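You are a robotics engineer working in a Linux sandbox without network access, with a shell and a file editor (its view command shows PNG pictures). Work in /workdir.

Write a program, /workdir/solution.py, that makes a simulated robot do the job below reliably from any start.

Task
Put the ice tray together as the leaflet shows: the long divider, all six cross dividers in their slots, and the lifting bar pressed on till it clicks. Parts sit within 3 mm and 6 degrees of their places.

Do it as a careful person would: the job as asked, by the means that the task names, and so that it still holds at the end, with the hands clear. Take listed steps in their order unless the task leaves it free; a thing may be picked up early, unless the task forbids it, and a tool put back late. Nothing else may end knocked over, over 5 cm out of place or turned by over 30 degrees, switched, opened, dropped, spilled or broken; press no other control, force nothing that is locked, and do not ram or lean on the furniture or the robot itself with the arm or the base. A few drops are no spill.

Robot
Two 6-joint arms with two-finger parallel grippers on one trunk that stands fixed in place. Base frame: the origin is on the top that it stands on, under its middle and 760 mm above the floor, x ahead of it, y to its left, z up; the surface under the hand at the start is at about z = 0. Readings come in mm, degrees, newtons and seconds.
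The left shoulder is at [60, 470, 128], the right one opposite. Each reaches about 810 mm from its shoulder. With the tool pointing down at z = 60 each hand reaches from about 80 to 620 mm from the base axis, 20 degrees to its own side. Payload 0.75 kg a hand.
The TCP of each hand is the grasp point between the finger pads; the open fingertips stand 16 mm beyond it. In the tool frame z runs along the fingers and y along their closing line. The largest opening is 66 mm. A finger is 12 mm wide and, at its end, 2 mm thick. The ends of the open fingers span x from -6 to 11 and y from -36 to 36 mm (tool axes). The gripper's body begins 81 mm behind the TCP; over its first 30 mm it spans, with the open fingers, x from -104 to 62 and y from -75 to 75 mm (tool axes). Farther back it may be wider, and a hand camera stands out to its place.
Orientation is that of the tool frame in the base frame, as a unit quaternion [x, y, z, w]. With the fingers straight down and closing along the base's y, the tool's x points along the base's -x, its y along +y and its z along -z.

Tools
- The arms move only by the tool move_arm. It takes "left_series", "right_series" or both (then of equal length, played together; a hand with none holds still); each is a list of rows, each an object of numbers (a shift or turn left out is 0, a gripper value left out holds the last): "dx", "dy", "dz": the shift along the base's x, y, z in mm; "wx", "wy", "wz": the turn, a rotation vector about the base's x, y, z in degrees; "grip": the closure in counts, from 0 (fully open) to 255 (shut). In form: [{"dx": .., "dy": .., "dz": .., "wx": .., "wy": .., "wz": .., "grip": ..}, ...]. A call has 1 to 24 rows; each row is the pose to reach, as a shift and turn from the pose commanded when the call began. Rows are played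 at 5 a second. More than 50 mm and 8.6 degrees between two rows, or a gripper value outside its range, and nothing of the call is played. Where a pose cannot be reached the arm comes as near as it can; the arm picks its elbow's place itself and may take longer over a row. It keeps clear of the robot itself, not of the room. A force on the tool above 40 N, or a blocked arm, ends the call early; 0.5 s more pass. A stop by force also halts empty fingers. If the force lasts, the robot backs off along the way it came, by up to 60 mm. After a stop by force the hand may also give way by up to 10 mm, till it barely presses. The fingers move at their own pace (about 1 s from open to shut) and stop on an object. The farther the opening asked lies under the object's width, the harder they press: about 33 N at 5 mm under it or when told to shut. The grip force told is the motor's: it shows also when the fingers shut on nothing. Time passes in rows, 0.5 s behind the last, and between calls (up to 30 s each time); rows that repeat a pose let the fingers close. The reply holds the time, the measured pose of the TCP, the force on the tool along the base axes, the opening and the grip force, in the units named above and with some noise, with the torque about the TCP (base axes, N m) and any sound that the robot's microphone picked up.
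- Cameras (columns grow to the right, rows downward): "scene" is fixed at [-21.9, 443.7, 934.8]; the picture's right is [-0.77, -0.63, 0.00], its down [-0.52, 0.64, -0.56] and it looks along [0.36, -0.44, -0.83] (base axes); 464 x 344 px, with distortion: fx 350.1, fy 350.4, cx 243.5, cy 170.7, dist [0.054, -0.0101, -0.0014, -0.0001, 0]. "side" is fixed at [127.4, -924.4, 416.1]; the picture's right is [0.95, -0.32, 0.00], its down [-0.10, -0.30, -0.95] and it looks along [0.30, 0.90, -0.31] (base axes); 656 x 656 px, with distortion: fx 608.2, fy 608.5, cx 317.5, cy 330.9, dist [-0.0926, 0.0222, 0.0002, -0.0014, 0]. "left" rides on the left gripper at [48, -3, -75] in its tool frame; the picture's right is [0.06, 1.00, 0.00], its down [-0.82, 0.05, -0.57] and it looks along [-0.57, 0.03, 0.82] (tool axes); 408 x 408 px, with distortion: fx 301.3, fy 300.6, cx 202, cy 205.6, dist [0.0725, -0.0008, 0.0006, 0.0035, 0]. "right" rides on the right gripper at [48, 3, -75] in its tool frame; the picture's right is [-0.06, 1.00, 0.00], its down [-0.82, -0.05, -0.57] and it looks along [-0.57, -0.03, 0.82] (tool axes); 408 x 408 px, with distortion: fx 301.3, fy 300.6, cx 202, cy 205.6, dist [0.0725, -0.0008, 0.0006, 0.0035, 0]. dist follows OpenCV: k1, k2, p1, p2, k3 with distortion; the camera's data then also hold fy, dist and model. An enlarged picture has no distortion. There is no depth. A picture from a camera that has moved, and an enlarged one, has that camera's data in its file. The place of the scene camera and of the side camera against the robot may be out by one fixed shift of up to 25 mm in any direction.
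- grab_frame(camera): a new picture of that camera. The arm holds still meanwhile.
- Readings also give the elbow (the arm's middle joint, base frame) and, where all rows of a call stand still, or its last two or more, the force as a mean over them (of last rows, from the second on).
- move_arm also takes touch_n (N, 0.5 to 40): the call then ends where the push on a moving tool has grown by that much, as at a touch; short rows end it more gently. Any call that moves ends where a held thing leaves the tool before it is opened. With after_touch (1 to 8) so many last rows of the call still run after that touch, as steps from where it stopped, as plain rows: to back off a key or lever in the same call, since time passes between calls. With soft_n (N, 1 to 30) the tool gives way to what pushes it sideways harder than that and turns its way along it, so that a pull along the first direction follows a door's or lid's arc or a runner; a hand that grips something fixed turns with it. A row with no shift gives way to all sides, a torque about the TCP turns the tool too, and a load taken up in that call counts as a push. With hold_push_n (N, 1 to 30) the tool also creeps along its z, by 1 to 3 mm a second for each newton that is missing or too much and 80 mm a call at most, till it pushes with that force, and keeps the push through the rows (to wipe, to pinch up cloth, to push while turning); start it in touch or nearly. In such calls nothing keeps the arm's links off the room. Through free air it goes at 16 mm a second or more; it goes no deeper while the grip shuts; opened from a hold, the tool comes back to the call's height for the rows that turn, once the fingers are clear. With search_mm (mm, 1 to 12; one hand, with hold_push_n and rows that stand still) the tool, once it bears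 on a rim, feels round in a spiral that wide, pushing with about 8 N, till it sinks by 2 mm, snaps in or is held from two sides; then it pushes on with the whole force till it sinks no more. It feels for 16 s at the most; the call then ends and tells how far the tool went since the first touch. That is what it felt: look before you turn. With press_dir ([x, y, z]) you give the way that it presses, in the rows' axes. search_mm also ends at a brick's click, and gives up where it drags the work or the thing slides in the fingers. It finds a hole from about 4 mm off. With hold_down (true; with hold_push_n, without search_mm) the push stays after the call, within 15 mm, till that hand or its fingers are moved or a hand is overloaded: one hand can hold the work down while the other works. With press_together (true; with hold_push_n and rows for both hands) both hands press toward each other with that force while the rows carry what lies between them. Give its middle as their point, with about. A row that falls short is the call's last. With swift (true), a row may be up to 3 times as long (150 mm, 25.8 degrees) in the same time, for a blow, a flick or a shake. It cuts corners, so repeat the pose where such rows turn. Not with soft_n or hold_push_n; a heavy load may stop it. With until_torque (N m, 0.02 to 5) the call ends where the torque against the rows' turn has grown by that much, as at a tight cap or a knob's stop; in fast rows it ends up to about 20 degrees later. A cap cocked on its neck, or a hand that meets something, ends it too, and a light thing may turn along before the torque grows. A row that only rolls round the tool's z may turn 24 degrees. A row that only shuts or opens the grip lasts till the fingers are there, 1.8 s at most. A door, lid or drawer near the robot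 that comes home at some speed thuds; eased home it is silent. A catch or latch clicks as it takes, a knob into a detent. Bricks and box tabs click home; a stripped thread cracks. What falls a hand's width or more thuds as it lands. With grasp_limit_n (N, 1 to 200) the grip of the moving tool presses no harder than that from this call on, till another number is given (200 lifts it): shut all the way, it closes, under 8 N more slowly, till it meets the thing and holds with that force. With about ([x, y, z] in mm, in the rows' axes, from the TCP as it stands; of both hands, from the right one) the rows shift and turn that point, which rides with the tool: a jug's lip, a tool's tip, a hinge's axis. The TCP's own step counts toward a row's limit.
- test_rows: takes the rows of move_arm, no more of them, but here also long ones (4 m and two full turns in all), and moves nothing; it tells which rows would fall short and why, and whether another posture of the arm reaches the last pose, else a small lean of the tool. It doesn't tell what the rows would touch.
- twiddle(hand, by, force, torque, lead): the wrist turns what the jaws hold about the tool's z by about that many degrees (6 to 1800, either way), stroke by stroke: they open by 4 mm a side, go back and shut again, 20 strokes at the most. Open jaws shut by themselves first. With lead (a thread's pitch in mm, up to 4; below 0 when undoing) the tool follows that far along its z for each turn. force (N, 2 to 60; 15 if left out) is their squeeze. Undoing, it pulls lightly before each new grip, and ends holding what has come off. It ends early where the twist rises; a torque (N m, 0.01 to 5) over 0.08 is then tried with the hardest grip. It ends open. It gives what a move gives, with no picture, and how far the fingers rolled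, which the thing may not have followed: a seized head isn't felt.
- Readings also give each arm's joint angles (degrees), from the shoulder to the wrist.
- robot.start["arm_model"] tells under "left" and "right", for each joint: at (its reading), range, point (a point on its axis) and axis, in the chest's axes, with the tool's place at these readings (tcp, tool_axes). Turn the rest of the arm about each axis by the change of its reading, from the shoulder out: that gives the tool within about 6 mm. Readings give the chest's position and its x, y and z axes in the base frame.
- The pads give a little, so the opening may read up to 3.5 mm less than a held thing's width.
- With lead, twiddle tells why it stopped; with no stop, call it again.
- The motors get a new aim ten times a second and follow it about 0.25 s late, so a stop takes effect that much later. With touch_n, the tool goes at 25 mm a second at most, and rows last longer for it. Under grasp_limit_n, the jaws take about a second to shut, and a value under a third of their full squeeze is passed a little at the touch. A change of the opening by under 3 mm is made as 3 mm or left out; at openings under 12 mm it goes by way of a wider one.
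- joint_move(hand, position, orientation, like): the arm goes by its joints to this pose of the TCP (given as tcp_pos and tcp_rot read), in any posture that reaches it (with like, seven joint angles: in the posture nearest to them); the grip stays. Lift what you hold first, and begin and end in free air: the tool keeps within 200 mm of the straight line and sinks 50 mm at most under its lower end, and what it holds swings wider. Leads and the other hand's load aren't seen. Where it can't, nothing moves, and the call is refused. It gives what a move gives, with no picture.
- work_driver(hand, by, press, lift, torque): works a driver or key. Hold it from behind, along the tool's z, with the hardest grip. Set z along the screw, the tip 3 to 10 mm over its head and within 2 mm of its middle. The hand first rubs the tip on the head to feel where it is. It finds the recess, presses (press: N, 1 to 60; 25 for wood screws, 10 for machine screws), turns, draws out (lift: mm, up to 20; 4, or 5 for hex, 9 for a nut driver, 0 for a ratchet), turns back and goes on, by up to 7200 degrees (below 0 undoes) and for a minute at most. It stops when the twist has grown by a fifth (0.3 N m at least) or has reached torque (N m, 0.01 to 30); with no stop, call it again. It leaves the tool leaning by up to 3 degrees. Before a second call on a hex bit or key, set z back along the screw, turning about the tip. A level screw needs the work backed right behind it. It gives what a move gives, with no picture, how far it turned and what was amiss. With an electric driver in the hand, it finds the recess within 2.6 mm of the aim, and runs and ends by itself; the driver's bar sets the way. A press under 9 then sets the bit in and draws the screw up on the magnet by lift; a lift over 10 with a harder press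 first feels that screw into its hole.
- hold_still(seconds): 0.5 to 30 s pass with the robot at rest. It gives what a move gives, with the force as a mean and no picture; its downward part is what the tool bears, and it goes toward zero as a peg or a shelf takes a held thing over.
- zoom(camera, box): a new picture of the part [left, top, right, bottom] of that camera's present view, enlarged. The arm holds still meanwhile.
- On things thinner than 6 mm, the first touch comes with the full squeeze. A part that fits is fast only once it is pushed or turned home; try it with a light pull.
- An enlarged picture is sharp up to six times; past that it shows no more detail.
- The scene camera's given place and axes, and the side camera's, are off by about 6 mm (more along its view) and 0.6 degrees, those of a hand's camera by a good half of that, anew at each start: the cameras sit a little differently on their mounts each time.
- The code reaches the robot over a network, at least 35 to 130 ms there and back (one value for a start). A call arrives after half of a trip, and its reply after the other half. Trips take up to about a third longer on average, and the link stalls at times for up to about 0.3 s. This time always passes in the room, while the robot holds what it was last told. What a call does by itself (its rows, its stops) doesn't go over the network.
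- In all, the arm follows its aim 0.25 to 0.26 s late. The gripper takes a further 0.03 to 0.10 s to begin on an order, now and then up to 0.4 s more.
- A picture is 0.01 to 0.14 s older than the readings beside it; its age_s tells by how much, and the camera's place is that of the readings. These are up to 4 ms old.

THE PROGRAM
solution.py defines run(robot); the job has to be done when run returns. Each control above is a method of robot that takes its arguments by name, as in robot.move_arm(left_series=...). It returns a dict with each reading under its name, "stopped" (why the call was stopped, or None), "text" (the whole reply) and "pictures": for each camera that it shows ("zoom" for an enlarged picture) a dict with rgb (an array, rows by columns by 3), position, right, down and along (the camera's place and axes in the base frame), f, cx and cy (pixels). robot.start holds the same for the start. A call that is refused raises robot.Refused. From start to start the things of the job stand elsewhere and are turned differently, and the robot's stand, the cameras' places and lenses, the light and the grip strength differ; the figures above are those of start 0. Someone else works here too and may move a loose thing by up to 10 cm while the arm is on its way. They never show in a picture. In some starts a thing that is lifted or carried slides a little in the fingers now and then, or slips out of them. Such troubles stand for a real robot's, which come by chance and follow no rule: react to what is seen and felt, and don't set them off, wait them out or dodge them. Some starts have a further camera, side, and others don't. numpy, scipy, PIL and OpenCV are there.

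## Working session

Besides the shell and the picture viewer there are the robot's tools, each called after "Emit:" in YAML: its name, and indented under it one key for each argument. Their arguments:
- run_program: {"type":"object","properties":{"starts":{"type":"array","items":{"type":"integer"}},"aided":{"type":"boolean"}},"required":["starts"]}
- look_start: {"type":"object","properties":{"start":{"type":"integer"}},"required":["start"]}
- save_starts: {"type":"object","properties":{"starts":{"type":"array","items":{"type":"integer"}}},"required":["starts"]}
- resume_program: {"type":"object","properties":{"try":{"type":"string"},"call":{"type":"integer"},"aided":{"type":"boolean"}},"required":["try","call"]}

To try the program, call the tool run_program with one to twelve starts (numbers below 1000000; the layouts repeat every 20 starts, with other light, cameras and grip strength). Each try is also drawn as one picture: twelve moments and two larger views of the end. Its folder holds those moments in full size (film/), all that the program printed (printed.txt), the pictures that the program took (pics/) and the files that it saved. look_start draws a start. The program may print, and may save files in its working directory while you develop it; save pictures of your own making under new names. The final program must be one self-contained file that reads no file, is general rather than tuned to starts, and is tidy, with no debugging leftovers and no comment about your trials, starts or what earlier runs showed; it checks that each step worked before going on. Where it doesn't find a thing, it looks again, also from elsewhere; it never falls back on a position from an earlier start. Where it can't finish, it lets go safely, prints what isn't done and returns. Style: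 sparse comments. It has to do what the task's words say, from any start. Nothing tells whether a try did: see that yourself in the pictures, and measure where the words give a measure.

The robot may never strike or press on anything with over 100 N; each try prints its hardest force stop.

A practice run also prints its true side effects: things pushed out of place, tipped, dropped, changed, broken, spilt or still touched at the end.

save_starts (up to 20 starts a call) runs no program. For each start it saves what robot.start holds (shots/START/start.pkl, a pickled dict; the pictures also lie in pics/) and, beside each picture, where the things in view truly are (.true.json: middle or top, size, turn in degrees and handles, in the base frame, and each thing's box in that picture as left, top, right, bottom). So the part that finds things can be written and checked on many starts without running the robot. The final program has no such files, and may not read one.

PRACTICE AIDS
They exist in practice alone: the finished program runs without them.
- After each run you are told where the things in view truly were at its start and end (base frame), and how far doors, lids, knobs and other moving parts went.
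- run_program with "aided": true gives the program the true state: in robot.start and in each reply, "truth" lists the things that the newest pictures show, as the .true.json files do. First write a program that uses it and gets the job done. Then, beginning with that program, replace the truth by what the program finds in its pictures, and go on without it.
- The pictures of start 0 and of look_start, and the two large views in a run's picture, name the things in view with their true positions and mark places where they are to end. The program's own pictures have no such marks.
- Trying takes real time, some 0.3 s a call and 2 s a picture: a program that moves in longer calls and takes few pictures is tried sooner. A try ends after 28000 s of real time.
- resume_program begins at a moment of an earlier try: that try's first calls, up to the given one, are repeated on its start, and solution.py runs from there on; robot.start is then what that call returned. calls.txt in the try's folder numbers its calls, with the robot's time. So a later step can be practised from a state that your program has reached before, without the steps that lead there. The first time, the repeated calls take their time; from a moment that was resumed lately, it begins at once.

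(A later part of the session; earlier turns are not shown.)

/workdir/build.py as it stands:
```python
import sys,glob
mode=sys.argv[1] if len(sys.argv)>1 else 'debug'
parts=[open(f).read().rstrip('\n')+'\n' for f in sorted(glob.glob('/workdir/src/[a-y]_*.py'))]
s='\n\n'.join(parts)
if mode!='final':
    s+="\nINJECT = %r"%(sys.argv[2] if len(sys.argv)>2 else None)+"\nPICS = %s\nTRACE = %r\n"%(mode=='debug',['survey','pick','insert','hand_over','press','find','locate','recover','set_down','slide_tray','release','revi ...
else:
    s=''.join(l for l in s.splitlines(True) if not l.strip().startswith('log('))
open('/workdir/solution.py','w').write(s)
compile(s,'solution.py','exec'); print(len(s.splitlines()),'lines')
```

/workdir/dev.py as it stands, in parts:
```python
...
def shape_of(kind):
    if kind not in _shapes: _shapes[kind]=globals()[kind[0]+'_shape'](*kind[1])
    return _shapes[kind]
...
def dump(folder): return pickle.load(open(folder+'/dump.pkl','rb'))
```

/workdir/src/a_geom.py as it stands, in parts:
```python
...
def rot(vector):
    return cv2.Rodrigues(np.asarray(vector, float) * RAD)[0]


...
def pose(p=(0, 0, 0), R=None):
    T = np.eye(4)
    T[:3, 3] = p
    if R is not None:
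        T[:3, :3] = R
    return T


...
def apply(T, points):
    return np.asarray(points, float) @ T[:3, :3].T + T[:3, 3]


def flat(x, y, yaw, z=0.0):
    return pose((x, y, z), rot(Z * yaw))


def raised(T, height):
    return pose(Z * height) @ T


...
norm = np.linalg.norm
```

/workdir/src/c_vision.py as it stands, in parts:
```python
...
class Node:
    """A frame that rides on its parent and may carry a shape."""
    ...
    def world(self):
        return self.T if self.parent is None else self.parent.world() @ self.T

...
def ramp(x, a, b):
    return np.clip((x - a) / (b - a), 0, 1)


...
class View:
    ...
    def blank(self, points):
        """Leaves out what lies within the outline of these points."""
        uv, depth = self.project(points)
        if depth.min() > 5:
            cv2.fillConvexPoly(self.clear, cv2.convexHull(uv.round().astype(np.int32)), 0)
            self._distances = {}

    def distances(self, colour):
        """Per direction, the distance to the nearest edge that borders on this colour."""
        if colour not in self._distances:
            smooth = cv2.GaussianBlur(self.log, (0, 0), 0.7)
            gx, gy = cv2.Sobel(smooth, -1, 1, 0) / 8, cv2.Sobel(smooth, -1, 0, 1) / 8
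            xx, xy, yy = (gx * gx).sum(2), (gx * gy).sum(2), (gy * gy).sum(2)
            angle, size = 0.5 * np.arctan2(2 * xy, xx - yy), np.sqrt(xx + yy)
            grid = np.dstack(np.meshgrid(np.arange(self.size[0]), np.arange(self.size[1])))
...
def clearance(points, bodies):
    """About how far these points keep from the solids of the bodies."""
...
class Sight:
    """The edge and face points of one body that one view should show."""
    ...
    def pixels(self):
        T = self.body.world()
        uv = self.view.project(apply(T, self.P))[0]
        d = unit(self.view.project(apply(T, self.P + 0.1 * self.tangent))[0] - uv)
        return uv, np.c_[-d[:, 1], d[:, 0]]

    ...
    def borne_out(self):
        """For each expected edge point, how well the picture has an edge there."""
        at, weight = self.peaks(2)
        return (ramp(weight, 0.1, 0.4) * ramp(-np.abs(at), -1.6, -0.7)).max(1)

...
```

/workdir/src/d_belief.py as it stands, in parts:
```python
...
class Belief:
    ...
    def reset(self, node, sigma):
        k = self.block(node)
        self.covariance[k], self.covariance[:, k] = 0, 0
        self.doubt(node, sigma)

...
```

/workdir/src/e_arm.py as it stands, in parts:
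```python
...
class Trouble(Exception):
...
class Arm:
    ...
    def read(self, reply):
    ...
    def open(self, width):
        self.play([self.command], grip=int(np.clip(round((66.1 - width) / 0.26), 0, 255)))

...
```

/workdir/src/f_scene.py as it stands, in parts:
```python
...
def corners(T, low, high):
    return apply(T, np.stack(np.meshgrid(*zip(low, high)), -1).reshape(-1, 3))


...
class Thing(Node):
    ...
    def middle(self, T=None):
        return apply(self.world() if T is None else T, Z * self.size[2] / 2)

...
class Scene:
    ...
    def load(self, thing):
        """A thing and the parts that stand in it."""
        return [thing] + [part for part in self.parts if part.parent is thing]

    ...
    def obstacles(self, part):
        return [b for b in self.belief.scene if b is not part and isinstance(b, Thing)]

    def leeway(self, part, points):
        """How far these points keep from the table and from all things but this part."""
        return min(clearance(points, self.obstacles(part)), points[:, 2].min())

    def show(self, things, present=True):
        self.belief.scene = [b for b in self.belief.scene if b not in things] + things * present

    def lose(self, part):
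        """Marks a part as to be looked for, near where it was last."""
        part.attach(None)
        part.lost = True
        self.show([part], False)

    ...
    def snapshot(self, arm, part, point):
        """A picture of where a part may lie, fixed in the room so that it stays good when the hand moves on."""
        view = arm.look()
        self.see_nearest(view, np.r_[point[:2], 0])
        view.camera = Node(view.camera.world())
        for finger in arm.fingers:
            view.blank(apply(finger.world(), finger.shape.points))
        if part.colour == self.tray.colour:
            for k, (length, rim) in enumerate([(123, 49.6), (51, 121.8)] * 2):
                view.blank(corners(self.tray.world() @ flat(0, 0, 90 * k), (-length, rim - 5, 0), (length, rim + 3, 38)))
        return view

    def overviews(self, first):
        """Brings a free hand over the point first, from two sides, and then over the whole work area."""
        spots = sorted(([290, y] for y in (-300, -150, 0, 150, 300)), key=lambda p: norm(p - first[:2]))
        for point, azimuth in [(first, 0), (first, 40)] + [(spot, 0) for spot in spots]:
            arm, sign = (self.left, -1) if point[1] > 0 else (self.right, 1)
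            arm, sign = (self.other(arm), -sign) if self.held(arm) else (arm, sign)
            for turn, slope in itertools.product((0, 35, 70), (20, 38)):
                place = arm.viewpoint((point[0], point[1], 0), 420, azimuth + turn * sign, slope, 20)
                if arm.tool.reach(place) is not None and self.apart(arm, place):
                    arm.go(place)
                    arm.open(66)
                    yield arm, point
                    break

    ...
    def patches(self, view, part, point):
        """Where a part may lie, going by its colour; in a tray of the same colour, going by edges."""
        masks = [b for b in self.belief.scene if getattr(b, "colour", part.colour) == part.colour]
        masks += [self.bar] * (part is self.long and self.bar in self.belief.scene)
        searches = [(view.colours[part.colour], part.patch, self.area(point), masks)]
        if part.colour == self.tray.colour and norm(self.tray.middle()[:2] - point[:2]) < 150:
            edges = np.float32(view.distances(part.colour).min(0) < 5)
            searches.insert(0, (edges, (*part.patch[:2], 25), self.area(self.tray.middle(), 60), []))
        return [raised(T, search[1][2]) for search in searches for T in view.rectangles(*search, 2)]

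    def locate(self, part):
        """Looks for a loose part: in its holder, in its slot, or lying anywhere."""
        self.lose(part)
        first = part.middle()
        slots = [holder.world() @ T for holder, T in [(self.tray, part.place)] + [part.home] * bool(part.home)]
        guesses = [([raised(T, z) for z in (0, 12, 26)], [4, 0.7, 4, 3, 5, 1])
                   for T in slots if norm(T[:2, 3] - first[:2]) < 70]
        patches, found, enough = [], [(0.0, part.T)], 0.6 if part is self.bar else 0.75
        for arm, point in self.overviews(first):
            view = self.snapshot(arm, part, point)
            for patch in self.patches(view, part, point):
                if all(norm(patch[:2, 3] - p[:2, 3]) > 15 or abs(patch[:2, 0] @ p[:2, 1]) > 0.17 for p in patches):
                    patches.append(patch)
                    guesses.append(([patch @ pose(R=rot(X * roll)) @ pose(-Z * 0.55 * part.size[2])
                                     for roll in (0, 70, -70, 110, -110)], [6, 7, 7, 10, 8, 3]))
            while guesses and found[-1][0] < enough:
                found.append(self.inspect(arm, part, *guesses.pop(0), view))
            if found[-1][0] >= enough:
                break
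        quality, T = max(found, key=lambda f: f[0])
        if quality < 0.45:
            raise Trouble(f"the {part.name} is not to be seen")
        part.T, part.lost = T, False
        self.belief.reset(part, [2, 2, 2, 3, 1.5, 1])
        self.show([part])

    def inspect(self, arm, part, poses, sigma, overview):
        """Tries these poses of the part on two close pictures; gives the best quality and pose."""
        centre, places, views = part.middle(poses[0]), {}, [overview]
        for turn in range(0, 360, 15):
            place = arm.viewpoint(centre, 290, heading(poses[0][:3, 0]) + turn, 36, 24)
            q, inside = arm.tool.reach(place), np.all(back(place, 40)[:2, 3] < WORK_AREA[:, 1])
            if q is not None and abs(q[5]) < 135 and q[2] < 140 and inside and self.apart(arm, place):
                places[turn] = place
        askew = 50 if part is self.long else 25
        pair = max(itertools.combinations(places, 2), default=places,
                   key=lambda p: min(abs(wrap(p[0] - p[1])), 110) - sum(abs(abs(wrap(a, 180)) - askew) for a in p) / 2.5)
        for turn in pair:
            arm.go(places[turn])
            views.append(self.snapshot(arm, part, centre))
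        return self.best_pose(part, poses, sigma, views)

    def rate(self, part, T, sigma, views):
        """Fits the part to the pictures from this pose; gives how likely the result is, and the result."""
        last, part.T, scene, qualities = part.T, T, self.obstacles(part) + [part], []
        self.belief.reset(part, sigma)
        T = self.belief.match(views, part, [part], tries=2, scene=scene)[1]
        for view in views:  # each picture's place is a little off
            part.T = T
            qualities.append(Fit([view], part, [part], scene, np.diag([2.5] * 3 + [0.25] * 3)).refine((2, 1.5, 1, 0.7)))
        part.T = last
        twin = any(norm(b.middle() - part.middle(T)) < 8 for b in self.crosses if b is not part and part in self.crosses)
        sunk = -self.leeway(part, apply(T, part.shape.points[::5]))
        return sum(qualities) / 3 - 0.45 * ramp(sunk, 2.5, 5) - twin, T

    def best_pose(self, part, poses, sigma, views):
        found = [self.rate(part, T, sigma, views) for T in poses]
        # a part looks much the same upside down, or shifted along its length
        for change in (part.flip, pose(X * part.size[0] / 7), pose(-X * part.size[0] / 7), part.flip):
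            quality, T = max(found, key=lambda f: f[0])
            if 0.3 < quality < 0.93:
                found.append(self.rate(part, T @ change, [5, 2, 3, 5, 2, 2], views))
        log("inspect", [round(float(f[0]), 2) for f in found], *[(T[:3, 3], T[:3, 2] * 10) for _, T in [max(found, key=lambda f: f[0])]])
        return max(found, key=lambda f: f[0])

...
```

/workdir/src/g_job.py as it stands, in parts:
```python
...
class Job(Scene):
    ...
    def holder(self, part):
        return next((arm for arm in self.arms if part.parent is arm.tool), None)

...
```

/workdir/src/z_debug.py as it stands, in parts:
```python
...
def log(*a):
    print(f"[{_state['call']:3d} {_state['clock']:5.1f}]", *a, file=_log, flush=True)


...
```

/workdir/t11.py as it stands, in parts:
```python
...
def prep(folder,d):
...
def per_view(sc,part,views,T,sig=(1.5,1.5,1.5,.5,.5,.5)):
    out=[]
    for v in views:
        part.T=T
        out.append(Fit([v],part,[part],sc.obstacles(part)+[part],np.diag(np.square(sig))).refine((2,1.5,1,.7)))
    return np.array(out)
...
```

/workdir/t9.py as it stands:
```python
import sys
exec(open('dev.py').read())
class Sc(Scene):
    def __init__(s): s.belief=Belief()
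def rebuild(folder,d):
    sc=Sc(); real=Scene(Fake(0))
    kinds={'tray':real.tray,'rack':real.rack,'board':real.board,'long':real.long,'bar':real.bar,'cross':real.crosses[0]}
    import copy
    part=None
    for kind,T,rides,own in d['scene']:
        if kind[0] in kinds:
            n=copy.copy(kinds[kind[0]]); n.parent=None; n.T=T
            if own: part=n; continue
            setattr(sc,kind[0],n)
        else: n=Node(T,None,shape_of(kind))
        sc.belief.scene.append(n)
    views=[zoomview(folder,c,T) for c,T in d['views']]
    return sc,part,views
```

View /tmp/m.png

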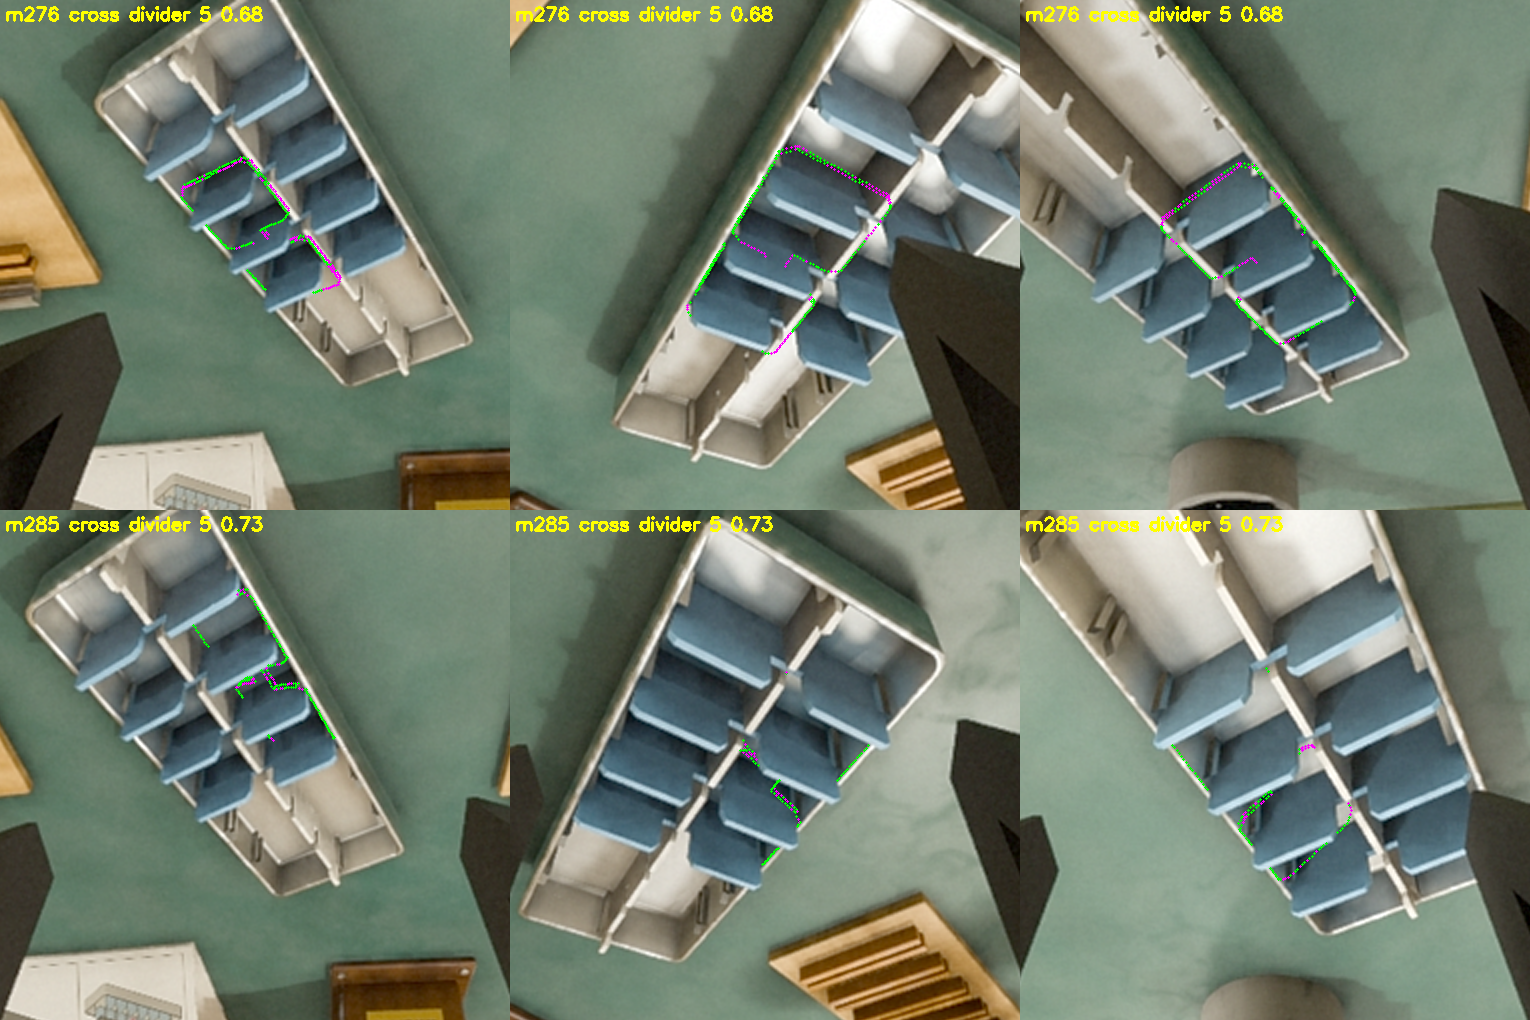

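```bash
cd /workdir; python3 - <<'E'
import glob,re
for f in sorted(glob.glob('runs/02[6-9]_start*/log.txt')):
    L=open(f).read().split('\n'); last=''
    for i,l in enumerate(L):
        if '> locate' in l: last=l[l.index('locate')+7:]
        if '] inspect' in l:
            sc=eval(l[l.index('inspect')+8:l.index(']',l.index('inspect'))+1])
            prev=L[i-len(sc)]
            if 's=[4.  0.7' in prev: print(f[5:16],last[:16].ljust(16),l[l.index('inspect')+8:][:150])
E
```

```text
026_start54 long divider     [-0.01, 0.23, 0.26] (array([ 342.5, -305.1,   34.7]), array([ 0.3, -0.2, 10. ]))
026_start54 cross divider 1  [0.05, 0.07, 0.04] (array([303.8, 334.9,  22.1]), array([ 0.3, -0.7, 10. ]))
026_start55 cross divider 2  [0.09, 0.11, 0.08] (array([317. , 182. ,  23.5]), array([ 0. , -0.6, 10. ]))
026_start62 lifting bar      [0.19, 0.18, 0.29] (array([238.6, -40.1,  62.5]), array([-0. , -2.6,  9.6]))
026_start63 cross divider 4  [-0.19, 0.08, 0.08] (array([320. , 215.5,  46.3]), array([ 0. , -0.5, 10. ]))
026_start63 cross divider 1  [0.81, 0.84, 0.84, 0.71, 0.86] (array([338.2, -16.7,  23.1]), array([0.5, 2.5, 9.7]))
027_start63 long divider     [0.28, 0.24, 0.25] (array([ 336.2, -311. ,   24.4]), array([1.1, 0.1, 9.9]))
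027_start63 long divider     [-0.06, -0.22, 0.17] (array([260.8, -31.6,  28.8]), array([ 0.5,  0.1, 10. ]))
027_start63 long divider     [-0.02, 0.27, 0.22] (array([259.5, -28.9,  16.7]), array([ 0.1,  0.1, 10. ]))
027_start63 cross divider 5  [-0.13, 0.14, 0.14] (array([318.7, 174.1,  34.3]), array([-0.2,  0.4, 10. ]))
027_start63 cross divider 3  [-0.23, 0.11, 0.09] (array([277.2, -29.7,  12.1]), array([-0.1,  0.7, 10. ]))
027_start63 lifting bar      [0.16, 0.17, 0.18] (array([265.4, -24.3,  51.5]), array([ 0.2, -0.2, 10. ]))
027_start64 long divider     [0.24, 0.5, 0.15, 0.21, 0.35, 0.55, 0.18] (array([238.5,  28.5,   3.1]), array([-1.1, -3.6,  9.3]))
027_start64 cross divider 5  [0.14, 0.17, 0.15] (array([320.2, 309.5,  24.6]), array([ 0.,  0., 10.]))
027_start65 long divider     [0.07, 0.06, 0.08] (array([259. , -29.4,  26.2]), array([ 0.4, -0.1, 10. ]))
027_start65 cross divider 2  [0.92, 0.92, 0.92, 0.77, 0.92, 0.92, 0.77] (array([213.2, -42.9,  22.6]), array([0.1, 2.8, 9.6]))
028_start55 cross divider 3  [0.12, 0.16, 0.13] (array([317.9, 219.8,  18.9]), array([ 0.5, -0.6, 10. ]))
028_start66 cross divider 5  [-0.15, 0.17, 0.17] (array([307.5, 252.5,  23.1]), array([ 0.3, -0.3, 10. ]))
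028_start67 long divider     [0.2, 0.22, 0.27] (array([ 336.4, -295.1,   36.3]), array([ 0.5,  0.1, 10. ]))
028_start67 cross divider 6  [0.24, 0.17, 0.15] (array([305.3, 125.1,  11.1]), array([-0.3, -0.8, 10. ]))
028_start68 long divider     [0.05, 0.04, 0.06] (array([247. , -19.6,  31.8]), array([ 1.5, -0.2,  9.9]))
028_start68 cross divider 6  [0.08, 0.08, 0.07] (array([160.1, -35. ,  14. ]), array([ 0.8,  0.3, 10. ]))
028_start68 lifting bar      [0.12, 0.17, 0.13] (array([253.1, -25.2,  43.6]), array([-0.3,  0. , 10. ]))
029_start69 cross divider 5  [0.7, 0.65, 0.68, 0.62, 0.67, 0.7, 0.62] (array([256.1, 305.3,  10.7]), array([-0. ,  0.1, 10. ]))
029_start69 cross divider 5  [-0.4, 0.08, 0.09] (array([288.5,   1.4,  30.5]), array([ 0.1, -0.3, 10. ]))
029_start70 long divider     [0.81, 0.81, 0.78, 0.51, 0.59, 0.59, 0.51] (array([ 329.3, -361. ,    9.6]), array([-0.1, -0. , 10. ]))
029_start70 cross divider 4  [0.94, 0.94, 0.93] (array([302.9, 255.5,   9.4]), array([-0.1,  0. , 10. ]))
029_start71 long divider     [0.75, 0.74, 0.74, 0.37, 0.55, 0.56, 0.37] (array([ 322.9, -333.7,   10.2]), array([ 0., -0., 10.]))
029_start71 cross divider 5  [0.91, 0.9, 0.81, 0.75, 0.9, 0.9, 0.75] (array([294.4, 306. ,  10.4]), array([-0.1, -0.1, 10. ]))
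```

```bash
cd /workdir; cp -r src old/src_029; python3 - <<'E'
p='src/f_scene.py'; s=open(p).read()
old=s[s.index('    def locate(self, part):'):s.index('    def inspect(self')]
new='''    def guesses(self, part):
        """Gives poses to try for a loose part, with their spread and the quality that will do."""
        first, patches = part.middle(), []
        slots = [holder.world() @ T for holder, T in [(self.tray, part.place)] + [part.home] * bool(part.home)]
        guesses = [([raised(T, z) for z in (0, 12, 26)], [4, 0.7, 4, 3, 5, 1], 0.6)
                   for T in slots if norm(T[:2, 3] - first[:2]) < 70]
        for arm, point in self.overviews(first):
            view = self.snapshot(arm, part, point)
            for patch in self.patches(view, part, point):
                if all(norm(patch[:2, 3] - p[:2, 3]) > 15 or abs(patch[:2, 0] @ p[:2, 1]) > 0.17 for p in patches):
                    patches.append(patch)
                    poses = [patch @ pose(R=rot(X * roll)) @ pose(-Z * 0.55 * part.size[2])
                             for roll in (0, 70, -70, 110, -110)]
                    guesses.append((poses, [6, 7, 7, 10, 8, 3], 0.6 if part is self.bar else 0.75))
            while guesses:
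                yield arm, view, *guesses.pop(0)

    def locate(self, part):
        """Looks for a loose part: in its holder, in its slot, or lying anywhere."""
        if part.home and not part.grasp:
            part.parent, part.T = part.home
        self.lose(part)
        found = [(0.0, part.T)]
        for arm, view, poses, sigma, enough in self.guesses(part):
            found.append(self.inspect(arm, part, poses, sigma, view))
            if found[-1][0] >= enough:
                break
        quality, T = max(found, key=lambda f: f[0])
        if quality < 0.45:
            raise Trouble(f"the {part.name} is not to be seen")
        part.T, part.lost = T, False
        self.belief.reset(part, [2, 2, 2, 3, 1.5, 1])
        self.show([part])

'''
s=s.replace(old,new)
old=s[s.index('        twin = any('):s.index('    def best_pose(')]
new='''        sunk = -self.leeway(part, apply(T, part.shape.points[::5]))
        return sum(qualities) / 3 - 0.45 * ramp(sunk, 2.5, 5) - (part in self.crosses and self.clashes(part, T)), T

    def clashes(self, cross, T):
        """Whether a cross divider in this pose would be another one, or cut through one."""
        others, points = [c for c in self.crosses if c is not cross], apply(T, cross.shape.points)
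        return (any(norm(c.middle() - cross.middle(T)) < 8 for c in others)
                or all(clearance(points + shift, others) < -0.7 for shift in itertools.product((0, 4, -4), repeat=3)))

'''
s=s.replace(old,new)
open(p,'w').write(s)
E
cat > t12.py <<'E'
exec(open('t9.py').read())
import sys
for run in sys.argv[1:]:
    folder='runs/'+run; D=dump(folder); logs=open(folder+'/log.txt').read()
    rows=[]
    for d in D:
        if f"m{d['n']:03d} F" in logs and d['name'].startswith('cross') and d['q']>0.5:
            others=[Node(T,None,shape_of(k)) for k,T,r,own in d['scene'] if k[0]=='cross' and not own]
            P=apply(d['found'],shape_of(('cross',())).points)
            best=max(clearance(P+np.array(s),others) for s in itertools.product((0,4,-4),repeat=3))
            rows.append((d['n'],round(d['q'],2),round(float(min(best,9)),1)))
    print(run,len(rows),'clash',sum(r[2]<-.7 for r in rows)); print('  free:',[r for r in rows if r[2]>=-.7][:40]); print('  best clash:',sorted([r for r in rows if r[2]<-.7],key=lambda r:-r[1])[:6])
E
python3 t12.py 029_start69 028_start55 028_start66 028_start67 028_start68 027_start63 027_start65 026_start63
```

```text
029_start69 272 clash 158
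  free: [(199, np.float64(0.51), 9.0), (202, np.float64(0.51), 9.0), (205, np.float64(0.51), 9.0), (279, np.float64(0.68), 0.8), (283, np.float64(0.62), 0.4), (285, np.float64(0.73), -0.6), (297, np.float64(0.59), -0.1), (298, np.float64(0.55), 2.0), (299, np.float64(0.57), -0.5), (302, np.float64(0.52), 0.8), (334, np.float64(0.62), -0.0), (335, np.float64(0.67), -0.3), (341, np.float64(0.7), 0.7), (342, np.float64(0.69), 1.8), (345, np.float64(0.69), 0.3), (348, np.float64(0.62), -0.7), (349, np.float64(0.59), 1.2), (350, np.float64(0.62), -0.7), (352, np.float64(0.67), -0.4), (353, np.float64(0.67), -0.2), (357, np.float64(0.74), 0.9), (360, np.float64(0.64), -0.5), (363, np.float64(0.69), -0.5), (364, np.float64(0.59), -0.2), (365, np.float64(0.65), 0.1), (370, np.float64(0.88), 2.0), (371, np.float64(0.53), -0.5), (373, np.float64(0.58), -0.4), (374, np.float64(0.5), -0.6), (375, np.float64(0.55), -0.1), (376, np.float64(0.58), -0.4), (377, np.float64(0.58), -0.5), (378, np.float64(0.55), -0.1), (438, np.float64(0.69), -0.7), (441, np.float64(0.71), 1.2), (445, np.float64(0.54), 0.3), (446, np.float64(0.64), 1.2), (447, np.float64(0.62), 1.2), (448, np.float64(0.63), 0.8), (449, np.float64(0.64), 1.3)]
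  best clash: [(828, np.float64(0.79), -0.9), (435, np.float64(0.75), -0.8), (902, np.float64(0.74), -1.1), (287, np.float64(0.73), -0.8), (827, np.float64(0.73), -0.9), (884, np.float64(0.72), -0.9)]
028_start55 12 clash 0
  free: [(170, np.float64(0.8), 9.0), (171, np.float64(0.56), 9.0), (172, np.float64(0.78), 9.0), (173, np.float64(0.55), 9.0), (221, np.float64(0.54), 9.0), (222, np.float64(0.77), 9.0), (223, np.float64(0.53), 9.0), (224, np.float64(0.78), 9.0), (225, np.float64(0.58), 9.0), (226, np.float64(0.81), 9.0), (227, np.float64(0.81), 9.0), (228, np.float64(0.58), 9.0)]
  best clash: []
028_start66 28 clash 0
  free: [(255, np.float64(0.71), -0.4), (257, np.float64(0.74), -0.5), (259, np.float64(0.52), 7.5), (260, np.float64(0.53), 0.3), (261, np.float64(0.77), -0.3), (262, np.float64(0.77), -0.3), (263, np.float64(0.53), 0.3), (275, np.float64(0.66), 0.7), (277, np.float64(0.68), 0.7), (280, np.float64(0.59), 1.4), (281, np.float64(0.72), 0.8), (282, np.float64(0.72), 0.8), (283, np.float64(0.59), 1.4), (295, np.float64(0.68), -0.1), (297, np.float64(0.7), -0.1), (300, np.float64(0.59), 1.2), (301, np.float64(0.74), 0.0), (302, np.float64(0.74), 0.1), (303, np.float64(0.59), 1.2), (315, np.float64(0.66), -0.6), (317, np.float64(0.69), -0.7), (320, np.float64(0.59), 0.1), (321, np.float64(0.73), -0.5), (322, np.float64(0.73), -0.5), (323, np.float64(0.59), 0.1), (396, np.float64(0.5), 9.0), (397, np.float64(0.72), 9.0), (399, np.float64(0.7), 9.0)]
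  best clash: []
028_start67 8 clash 0
  free: [(141, np.float64(0.68), 9.0), (142, np.float64(0.74), 9.0), (144, np.float64(0.55), 9.0), (145, np.float64(0.59), 9.0), (146, np.float64(0.6), 9.0), (147, np.float64(0.73), 9.0), (148, np.float64(0.74), 9.0), (149, np.float64(0.6), 9.0)]
  best clash: []
028_start68 18 clash 0
  free: [(140, np.float64(0.51), 9.0), (143, np.float64(0.59), 9.0), (145, np.float64(0.5), 9.0), (146, np.float64(0.68), 9.0), (147, np.float64(0.68), 9.0), (148, np.float64(0.51), 9.0), (197, np.float64(0.93), 9.0), (198, np.float64(0.65), 9.0), (199, np.float64(0.91), 9.0), (200, np.float64(0.64), 9.0), (338, np.float64(0.66), 9.0), (339, np.float64(0.96), 9.0), (340, np.float64(0.64), 9.0), (341, np.float64(0.94), 9.0), (350, np.float64(0.63), 9.0), (351, np.float64(0.92), 9.0), (352, np.float64(0.61), 9.0), (353, np.float64(0.9), 9.0)]
  best clash: []Traceback (most recent call last):
  File "/workdir/t12.py", line 4, in <module>
    folder='runs/'+run; D=dump(folder); logs=open(folder+'/log.txt').read()
                          ~~~~^^^^^^^^
  File "<string>", line 44, in dump
EOFError: Ran out of input
```

```bash
cd /workdir; cat > t13.py <<'E'
exec(open('t11.py').read().split("if __name__")[0])
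def explain(sc,part,view,r):
    things=sc.obstacles(part)
    for t in things:
        s=Sight(view,t,things,2000)
        if len(s.P):
            for uv in s.pixels()[0][s.borne_out()>0.5]:
                cv2.circle(view.clear,tuple(uv.round().astype(int)),r,0,-1)
    view._distances={}
for run in sys.argv[1:]:
    folder='runs/'+run
    try: D=dump(folder)
    except Exception: continue
    groups={}
    logs=open(folder+'/log.txt').read()
    for d in D:
        if f"m{d['n']:03d} F" in logs: groups.setdefault((d['name'],tuple(v[0] for v in d['views'])),[]).append(d)
    k=0
    for (name,vs),G in list(groups.items()):
        G=[d for d in G if d['q']>0.4]
        if not G: continue
        k+=1
        if k>14: break
        sc,part,views=prep(folder,G[0])
        G=sorted(G,key=lambda d:-d['q'])[:4]
        pen=[0.45*ramp(-sc.leeway(part,apply(d['found'],part.shape.points[::5])),2.5,5) for d in G]
        a=[per_view(sc,part,views,d['found']).sum()/3-p for d,p in zip(G,pen)]
        t=time.time()
        for v in views: explain(sc,part,v,2)
        t=time.time()-t
        b=[per_view(sc,part,views,d['found']).sum()/3-p for d,p in zip(G,pen)]
        d=G[int(np.argmax(a))]
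        print(run[-11:],f"m{d['n']:03d}",name[:9],f"old {max(a):.2f} new {max(b):.2f} t={t:.2f}",d['found'][:3,3].round(),(d['found'][:3,2]*10).round(),flush=True)
E
(python3 t13.py 029_start69 029_start70 029_start71 028_start55 > /tmp/a.txt 2>&1 &) ; python3 t13.py 028_start66 028_start67 028_start68 027_start64 027_start65 026_start63; sleep 5; cat /tmp/a.txt
```

```text
028_start66 m050 lifting b old 0.56 new 0.64 t=0.51 [ 283. -256.   18.] [-1.  0. 10.]
028_start66 m067 lifting b old 0.66 new 0.58 t=0.43 [ 285. -256.   18.] [-2.  0. 10.]
028_start66 m099 long divi old 0.70 new 0.67 t=0.11 [ 290. -108.   15.] [-8. -6.  0.]
028_start66 m114 long divi old 0.64 new 0.61 t=0.11 [ 291. -109.   14.] [-8. -6.  1.]
028_start66 m140 long divi old 0.17 new 0.16 t=0.10 [271. -82.  10.] [-8. -6.  0.]
028_start66 m145 long divi old 0.24 new -0.08 t=0.45 [264. 307. -30.] [-4.  0.  9.]
028_start66 m154 long divi old 0.21 new 0.21 t=0.12 [204.  -3.  -1.] [-8. -7. -0.]
028_start66 m257 cross div old 0.83 new 0.81 t=0.48 [246. 261.   9.] [-2.  7.  7.]
028_start66 m282 cross div old 0.83 new 0.83 t=0.70 [249. 254.   8.] [-2.  6.  7.]
028_start66 m302 cross div old 0.81 new 0.82 t=0.65 [257. 247.   9.] [-2.  6.  7.]
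028_start66 m321 cross div old 0.83 new 0.81 t=0.49 [265. 230.  10.] [-2.  7.  7.]
028_start66 m397 cross div old 0.95 new 0.95 t=0.39 [166. 179.   2.] [-2. 10. -0.]
028_start66 m516 lifting b old 0.58 new 0.72 t=0.40 [ 286. -262.   14.] [-5.  0.  9.]
028_start66 m531 lifting b old 0.60 new 0.63 t=0.44 [ 286. -259.   15.] [-5.  0.  9.]
028_start67 m010 lifting b old 0.54 new 0.57 t=0.37 [ 269. -296.   12.] [-1. -0. 10.]
028_start67 m035 lifting b old 0.56 new 0.53 t=0.51 [ 284. -297.   18.] [-3. -0. 10.]
028_start67 m046 lifting b old 0.60 new 0.53 t=0.44 [ 285. -298.   21.] [-3. -0.  9.]
028_start67 m084 long divi old 0.95 new 0.93 t=0.21 [ 325. -274.   11.] [-10.  -0.   0.]
028_start67 m147 cross div old 0.87 new 0.85 t=0.48 [316.  95.   1.] [-1. -7.  7.]
028_start68 m010 lifting b old 0.54 new 0.43 t=0.41 [ 276. -315.   17.] [-3. -0.  9.]
028_start68 m038 lifting b old 0.10 new 0.06 t=0.58 [ 265. -321.   27.] [ 8. -0. -6.]
028_start68 m053 lifting b old 0.60 new 0.51 t=0.45 [ 275. -321.   19.] [-1. -0. 10.]
028_start68 m081 long divi old 0.90 new 0.90 t=0.07 [261. -77.   3.] [ 4. -9. -1.]
028_start68 m146 cross div old 0.87 new 0.84 t=0.43 [154.  56.  18.] [10.  3.  0.]
028_start68 m197 cross div old 0.97 new 0.97 t=0.35 [ 306. -120.    2.] [  0. -10.  -0.]
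028_start68 m339 cross div old 0.97 new 0.97 t=0.67 [279.  44.   1.] [-1. 10. -0.]
028_start68 m353 cross div old 0.98 new 0.98 t=0.50 [278.  47.   2.] [-1. 10. -0.]
028_start68 m446 lifting b old 0.84 new 0.88 t=0.30 [ 266. -317.   15.] [-0.  0. 10.]
028_start68 m470 lifting b old 0.91 new 0.91 t=0.76 [ 256. -119.    6.] [  2. -10.  -0.]
028_start68 m488 lifting b old 0.91 new 0.90 t=0.67 [268. -83.   6.] [  1. -10.  -0.]
028_start68 m507 lifting b old 0.91 new 0.91 t=0.68 [268. -84.   6.] [  1. -10.  -0.]
026_start63 m013 lifting b old 0.91 new 0.90 t=0.26 [ 212. -359.    6.] [10.  1.  3.]
026_start63 m054 long divi old 0.96 new 0.96 t=0.10 [ 262. -118.    1.] [ 4. -9. -0.]
026_start63 m224 cross div old 0.91 new 0.90 t=0.49 [302. 178.  10.] [ 0. -1. 10.]
026_start63 m331 cross div old 0.91 new 0.89 t=0.65 [338. -17.  23.] [ 1.  2. 10.]
029_start69 m013 lifting b old 0.87 new 0.86 t=0.69 [ 293. -323.   21.] [ 9.  1. -4.]
029_start69 m199 cross div old 0.70 new 0.69 t=0.37 [256. 305.  11.] [-0.  0. 10.]
029_start69 m275 cross div old 0.70 new 0.47 t=0.86 [236. -40.  40.] [ 4. -9. -1.]
029_start69 m285 cross div old 0.73 new 0.65 t=1.00 [223. -37.   9.] [-4.  8.  5.]
029_start69 m297 cross div old 0.64 new 0.36 t=0.79 [245. -88.  30.] [-4.  9. -0.]
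029_start69 m309 cross div old 0.63 new 0.55 t=0.66 [204.  -1.  34.] [ 4. -8. -5.]
029_start69 m341 cross div old 0.72 new 0.51 t=0.43 [246. -87.  34.] [-4.  9.  2.]
029_start69 m352 cross div old 0.72 new 0.57 t=0.41 [205.  -1.  33.] [ 4. -9. -1.]
029_start69 m363 cross div old 0.70 new 0.65 t=0.71 [204.   0.  33.] [ 4. -8. -5.]
029_start69 m370 cross div old 0.87 new 0.60 t=0.47 [268. -24.   3.] [ 0.  0. 10.]
029_start69 m435 cross div old 0.74 new 0.42 t=0.61 [247. -88.  33.] [-4.  8. -5.]
029_start69 m448 cross div old 0.64 new 0.52 t=0.38 [200.  -5.  34.] [ 4. -9.  1.]
029_start69 m460 cross div old 0.75 new 0.67 t=0.70 [194.  -5.  33.] [ 3. -7. -7.]
029_start69 m472 cross div old 0.72 new 0.56 t=0.60 [228. -96.  33.] [-4.  9.  1.]
029_start70 m011 lifting b old 0.82 new 0.86 t=0.31 [ 285. -348.   16.] [9. 0. 3.]
029_start70 m035 long divi old 0.81 new 0.79 t=0.24 [ 329. -361.   10.] [-0. -0. 10.]
029_start70 m168 cross div old 0.94 new 0.92 t=0.42 [303. 255.   9.] [-0.  0. 10.]
029_start70 m284 lifting b old 0.93 new 0.92 t=0.48 [ 286. -350.   15.] [10.  0.  3.]
029_start70 m311 lifting b old 0.91 new 0.88 t=0.34 [ 287. -350.   15.] [9. 0. 3.]
029_start71 m016 lifting b old 0.61 new 0.60 t=0.49 [ 283. -385.    9.] [-1. -0. 10.]
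029_start71 m035 long divi old 0.75 new 0.74 t=0.17 [ 323. -334.   10.] [ 0. -0. 10.]
029_start71 m044 long divi old 0.68 new 0.68 t=0.24 [ 325. -334.   10.] [-1. -0. 10.]
029_start71 m055 long divi old 0.71 new 0.73 t=0.24 [ 321. -335.   10.] [ 0.  0. 10.]
029_start71 m075 long divi old 0.67 new 0.66 t=0.15 [ 324. -336.   11.] [-1.  0. 10.]
029_start71 m110 long divi old 0.53 new 0.17 t=0.40 [235. 247.   5.] [10.  0. -3.]
029_start71 m290 cross div old 0.91 new 0.91 t=0.36 [294. 306.  10.] [-0. -0. 10.]
029_start71 m381 lifting b old 0.72 new 0.71 t=0.50 [ 280. -391.    9.] [-1.  0. 10.]
029_start71 m392 lifting b old 0.66 new 0.66 t=0.39 [ 277. -391.    9.] [-1. -0. 10.]
028_start55 m016 lifting b old 0.72 new 0.76 t=0.53 [ 280. -314.   15.] [-0. -0. 10.]
028_start55 m055 long divi old 0.96 new 0.96 t=0.35 [271. -66.   2.] [-4. -9.  0.]
028_start55 m170 cross div old 0.96 new 0.96 t=0.63 [188. 114.   0.] [ 7.  7. -0.]
028_start55 m222 cross div old 0.90 new 0.89 t=0.67 [245. 217.  13.] [-6. -8. -1.]
028_start55 m346 lifting b old 0.71 new 0.76 t=0.44 [ 274. -313.   15.] [-0. -0. 10.]
028_start55 m367 lifting b old 0.91 new 0.91 t=0.20 [ 161. -258.    6.] [9. 4. 0.]
```

```bash
cd /workdir; python3 - <<'E'
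p='src/f_scene.py'; s=open(p).read()
old=s[s.index('        sunk = -self.leeway(part, apply(T, part.shape.points[::5]))'):s.index('    def best_pose(')]
new='''        rivals = [c for c in self.crosses if c is not part and part in self.crosses]
        twin = any(norm(c.middle() - part.middle(T)) < 8 for c in rivals)
        sunk = -self.leeway(part, apply(T, part.shape.points[::5]))
        return sum(qualities) / 3 - 0.45 * ramp(sunk, 2.5, 5) - twin, T

'''
s=s.replace(old,new)
old=s[s.index('        if part.colour == self.tray.colour:\n            for k, (length'):s.index('    def overviews(')]
new='''        if part is self.long:
            for k, (length, rim) in enumerate([(123, 49.6), (51, 121.8)] * 2):
                wall = corners(flat(0, 0, 90 * k), (-length, rim - 5, 0), (length, rim + 3, 38))
                view.blank(apply(self.tray.world(), wall))
        if part in self.crosses:  # the edges of the fitted parts would pass for its own
            for thing in self.load(self.tray):
                view.blank_edges(Sight(view, thing, self.obstacles(part), 2000))
        return view

'''
s=s.replace(old,new)
s=s.replace("        if part.colour == self.tray.colour and norm(self.tray.middle()[:2] - point[:2]) < 150:","        if part is self.long and norm(self.tray.middle()[:2] - point[:2]) < 150:")
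open(p,'w').write(s)
p='src/c_vision.py'; s=open(p).read()
s=s.replace('''            self._distances = {}

    def distances(''','''            self._distances = {}

    def blank_edges(self, sight):
        """Leaves out the edges that a known body accounts for."""
        for uv in sight.pixels()[0][sight.borne_out() > 0.5] if len(sight.P) else ():
            cv2.circle(self.clear, tuple(uv.round().astype(int)), 2, 0, -1)
        self._distances = {}

    def distances(''')
open(p,'w').write(s)
E
python3 build.py nopics shove
```

```text
1940 lines
```

Emit:
run_program:
  starts: [69,73]

```text
start 69: the program ran to its end; ended at 826 s after 521 calls; force stops 0; side effects: none; picture: runs/030_start69/film.png
truly, at the start (base frame, mm): ice tray middle [258.0, -20.0, 18.0], turned -90.0 degrees; long divider middle [276.0, -311.0, 31.0], turned -86.0 degrees; cross divider middle [258.0, 345.0, 34.0], turned 1.0 degrees; cross divider middle [259.0, 307.0, 34.0], turned 1.0 degrees; cross divider middle [259.0, 269.0, 34.0], turned 1.0 degrees; cross divider middle [260.0, 231.0, 34.0], turned 1.0 degrees; cross divider middle [260.0, 193.0, 34.0], turned 1.0 degrees; cross divider middle [261.0, 155.0, 34.0], turned 1.0 degrees; lifting bar middle [316.0, -328.0, 13.0], turned 94.0 degrees; nutcracker lever middle [617.0, 412.0, 200.0], turned to 100.0 degrees (shut 0.0, open 100.0); nutcracker middle [477.0, 412.0, 29.0], turned -90.0 degrees; crisper box middle [493.0, 573.0, 86.0], turned -90.0 degrees; divider rack middle [259.0, 250.0, 11.0], turned -89.0 degrees; coffee mill crank middle [600.0, -14.0, 237.0], turned to 0.0 degrees (shut 0.0, open 360.0); drying board middle [246.0, -313.0, 11.0], turned -86.0 degrees; ice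 tray leaflet middle [599.0, -308.0, 133.0], turned -86.0 degrees
truly, at the end (base frame, mm): ice tray middle [250.0, -17.0, 18.0], turned -89.0 degrees; long divider middle [250.0, -17.0, 25.0], turned -89.0 degrees; cross divider middle [248.0, 68.0, 28.0], turned -179.0 degrees; cross divider middle [249.0, 34.0, 28.0], turned -179.0 degrees; cross divider middle [250.0, 0.0, 28.0], turned -179.0 degrees; cross divider middle [251.0, -34.0, 28.0], turned -179.0 degrees; cross divider middle [251.0, -68.0, 28.0], turned 1.0 degrees; cross divider middle [252.0, -102.0, 28.0], turned 1.0 degrees; lifting bar middle [250.0, -17.0, 50.0], turned 91.0 degrees; drying board middle [246.0, -313.0, 11.0], turned -86.0 degrees; divider rack middle [259.0, 250.0, 11.0], turned -89.0 degrees
truly, parts that move: nutcracker lever turns from 0 (shut) to 100 (open) degrees: 100 at the start, 100 to 100 on the way, 100 at the end; coffee mill crank turns from 0 (shut) to 360 (open) degrees: 0 at the start, 0 to 0 on the way, 0 at the end
Trying again: the tray is not where it was.
Trying again: the long divider caught on its way in.
Trying again: the tray is not where it was.
Trying again: the tray is not where it was.
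The ice tray is assembled.

start 73: the program ran to its end; ended at 687 s after 461 calls; force stops 0; side effects: none; picture: runs/030_start73/film.png
truly, at the start (base frame, mm): ice tray middle [333.0, -20.0, 18.0], turned -11.0 degrees; long divider middle [338.0, -310.0, 31.0], turned -90.0 degrees; cross divider middle [308.0, 345.0, 34.0], turned 2.0 degrees; cross divider middle [309.0, 307.0, 34.0], turned 2.0 degrees; cross divider middle [310.0, 269.0, 34.0], turned 2.0 degrees; cross divider middle [311.0, 231.0, 34.0], turned 2.0 degrees; cross divider middle [312.0, 193.0, 34.0], turned 2.0 degrees; cross divider middle [313.0, 155.0, 34.0], turned 2.0 degrees; lifting bar middle [377.0, -364.0, 13.0], turned 90.0 degrees; divider rack middle [310.0, 250.0, 11.0], turned -88.0 degrees; coffee mill crank middle [650.0, -14.0, 237.0], turned to 0.0 degrees (shut 0.0, open 360.0); drying board middle [308.0, -310.0, 11.0], turned -90.0 degrees; ice tray leaflet middle [628.0, -355.0, 133.0], turned -84.0 degrees; nutcracker lever middle [667.0, 412.0, 200.0], turned to 100.0 degrees (shut 0.0, open 100.0)
truly, at the end (base frame, mm): ice tray middle [340.0, -21.0, 18.0], turned -11.0 degrees; long divider middle [341.0, -21.0, 25.0], turned -11.0 degrees; cross divider middle [424.0, -37.0, 28.0], turned 79.0 degrees; cross divider middle [391.0, -30.0, 28.0], turned 79.0 degrees; cross divider middle [358.0, -24.0, 28.0], turned -101.0 degrees; cross divider middle [324.0, -18.0, 28.0], turned 79.0 degrees; cross divider middle [290.0, -12.0, 28.0], turned -101.0 degrees; cross divider middle [257.0, -5.0, 28.0], turned -101.0 degrees; lifting bar middle [341.0, -21.0, 50.0], turned 169.0 degrees; divider rack middle [310.0, 251.0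, 11.0], turned -88.0 degrees; drying board middle [308.0, -310.0, 11.0], turned -90.0 degrees
truly, parts that move: coffee mill crank turns from 0 (shut) to 360 (open) degrees: 0 at the start, 0 to 0 on the way, 0 at the end; nutcracker lever turns from 0 (shut) to 100 (open) degrees: 100 at the start, 100 to 100 on the way, 100 at the end
Trying again: the cross divider 3 is not where it was.
The ice tray is assembled.
```

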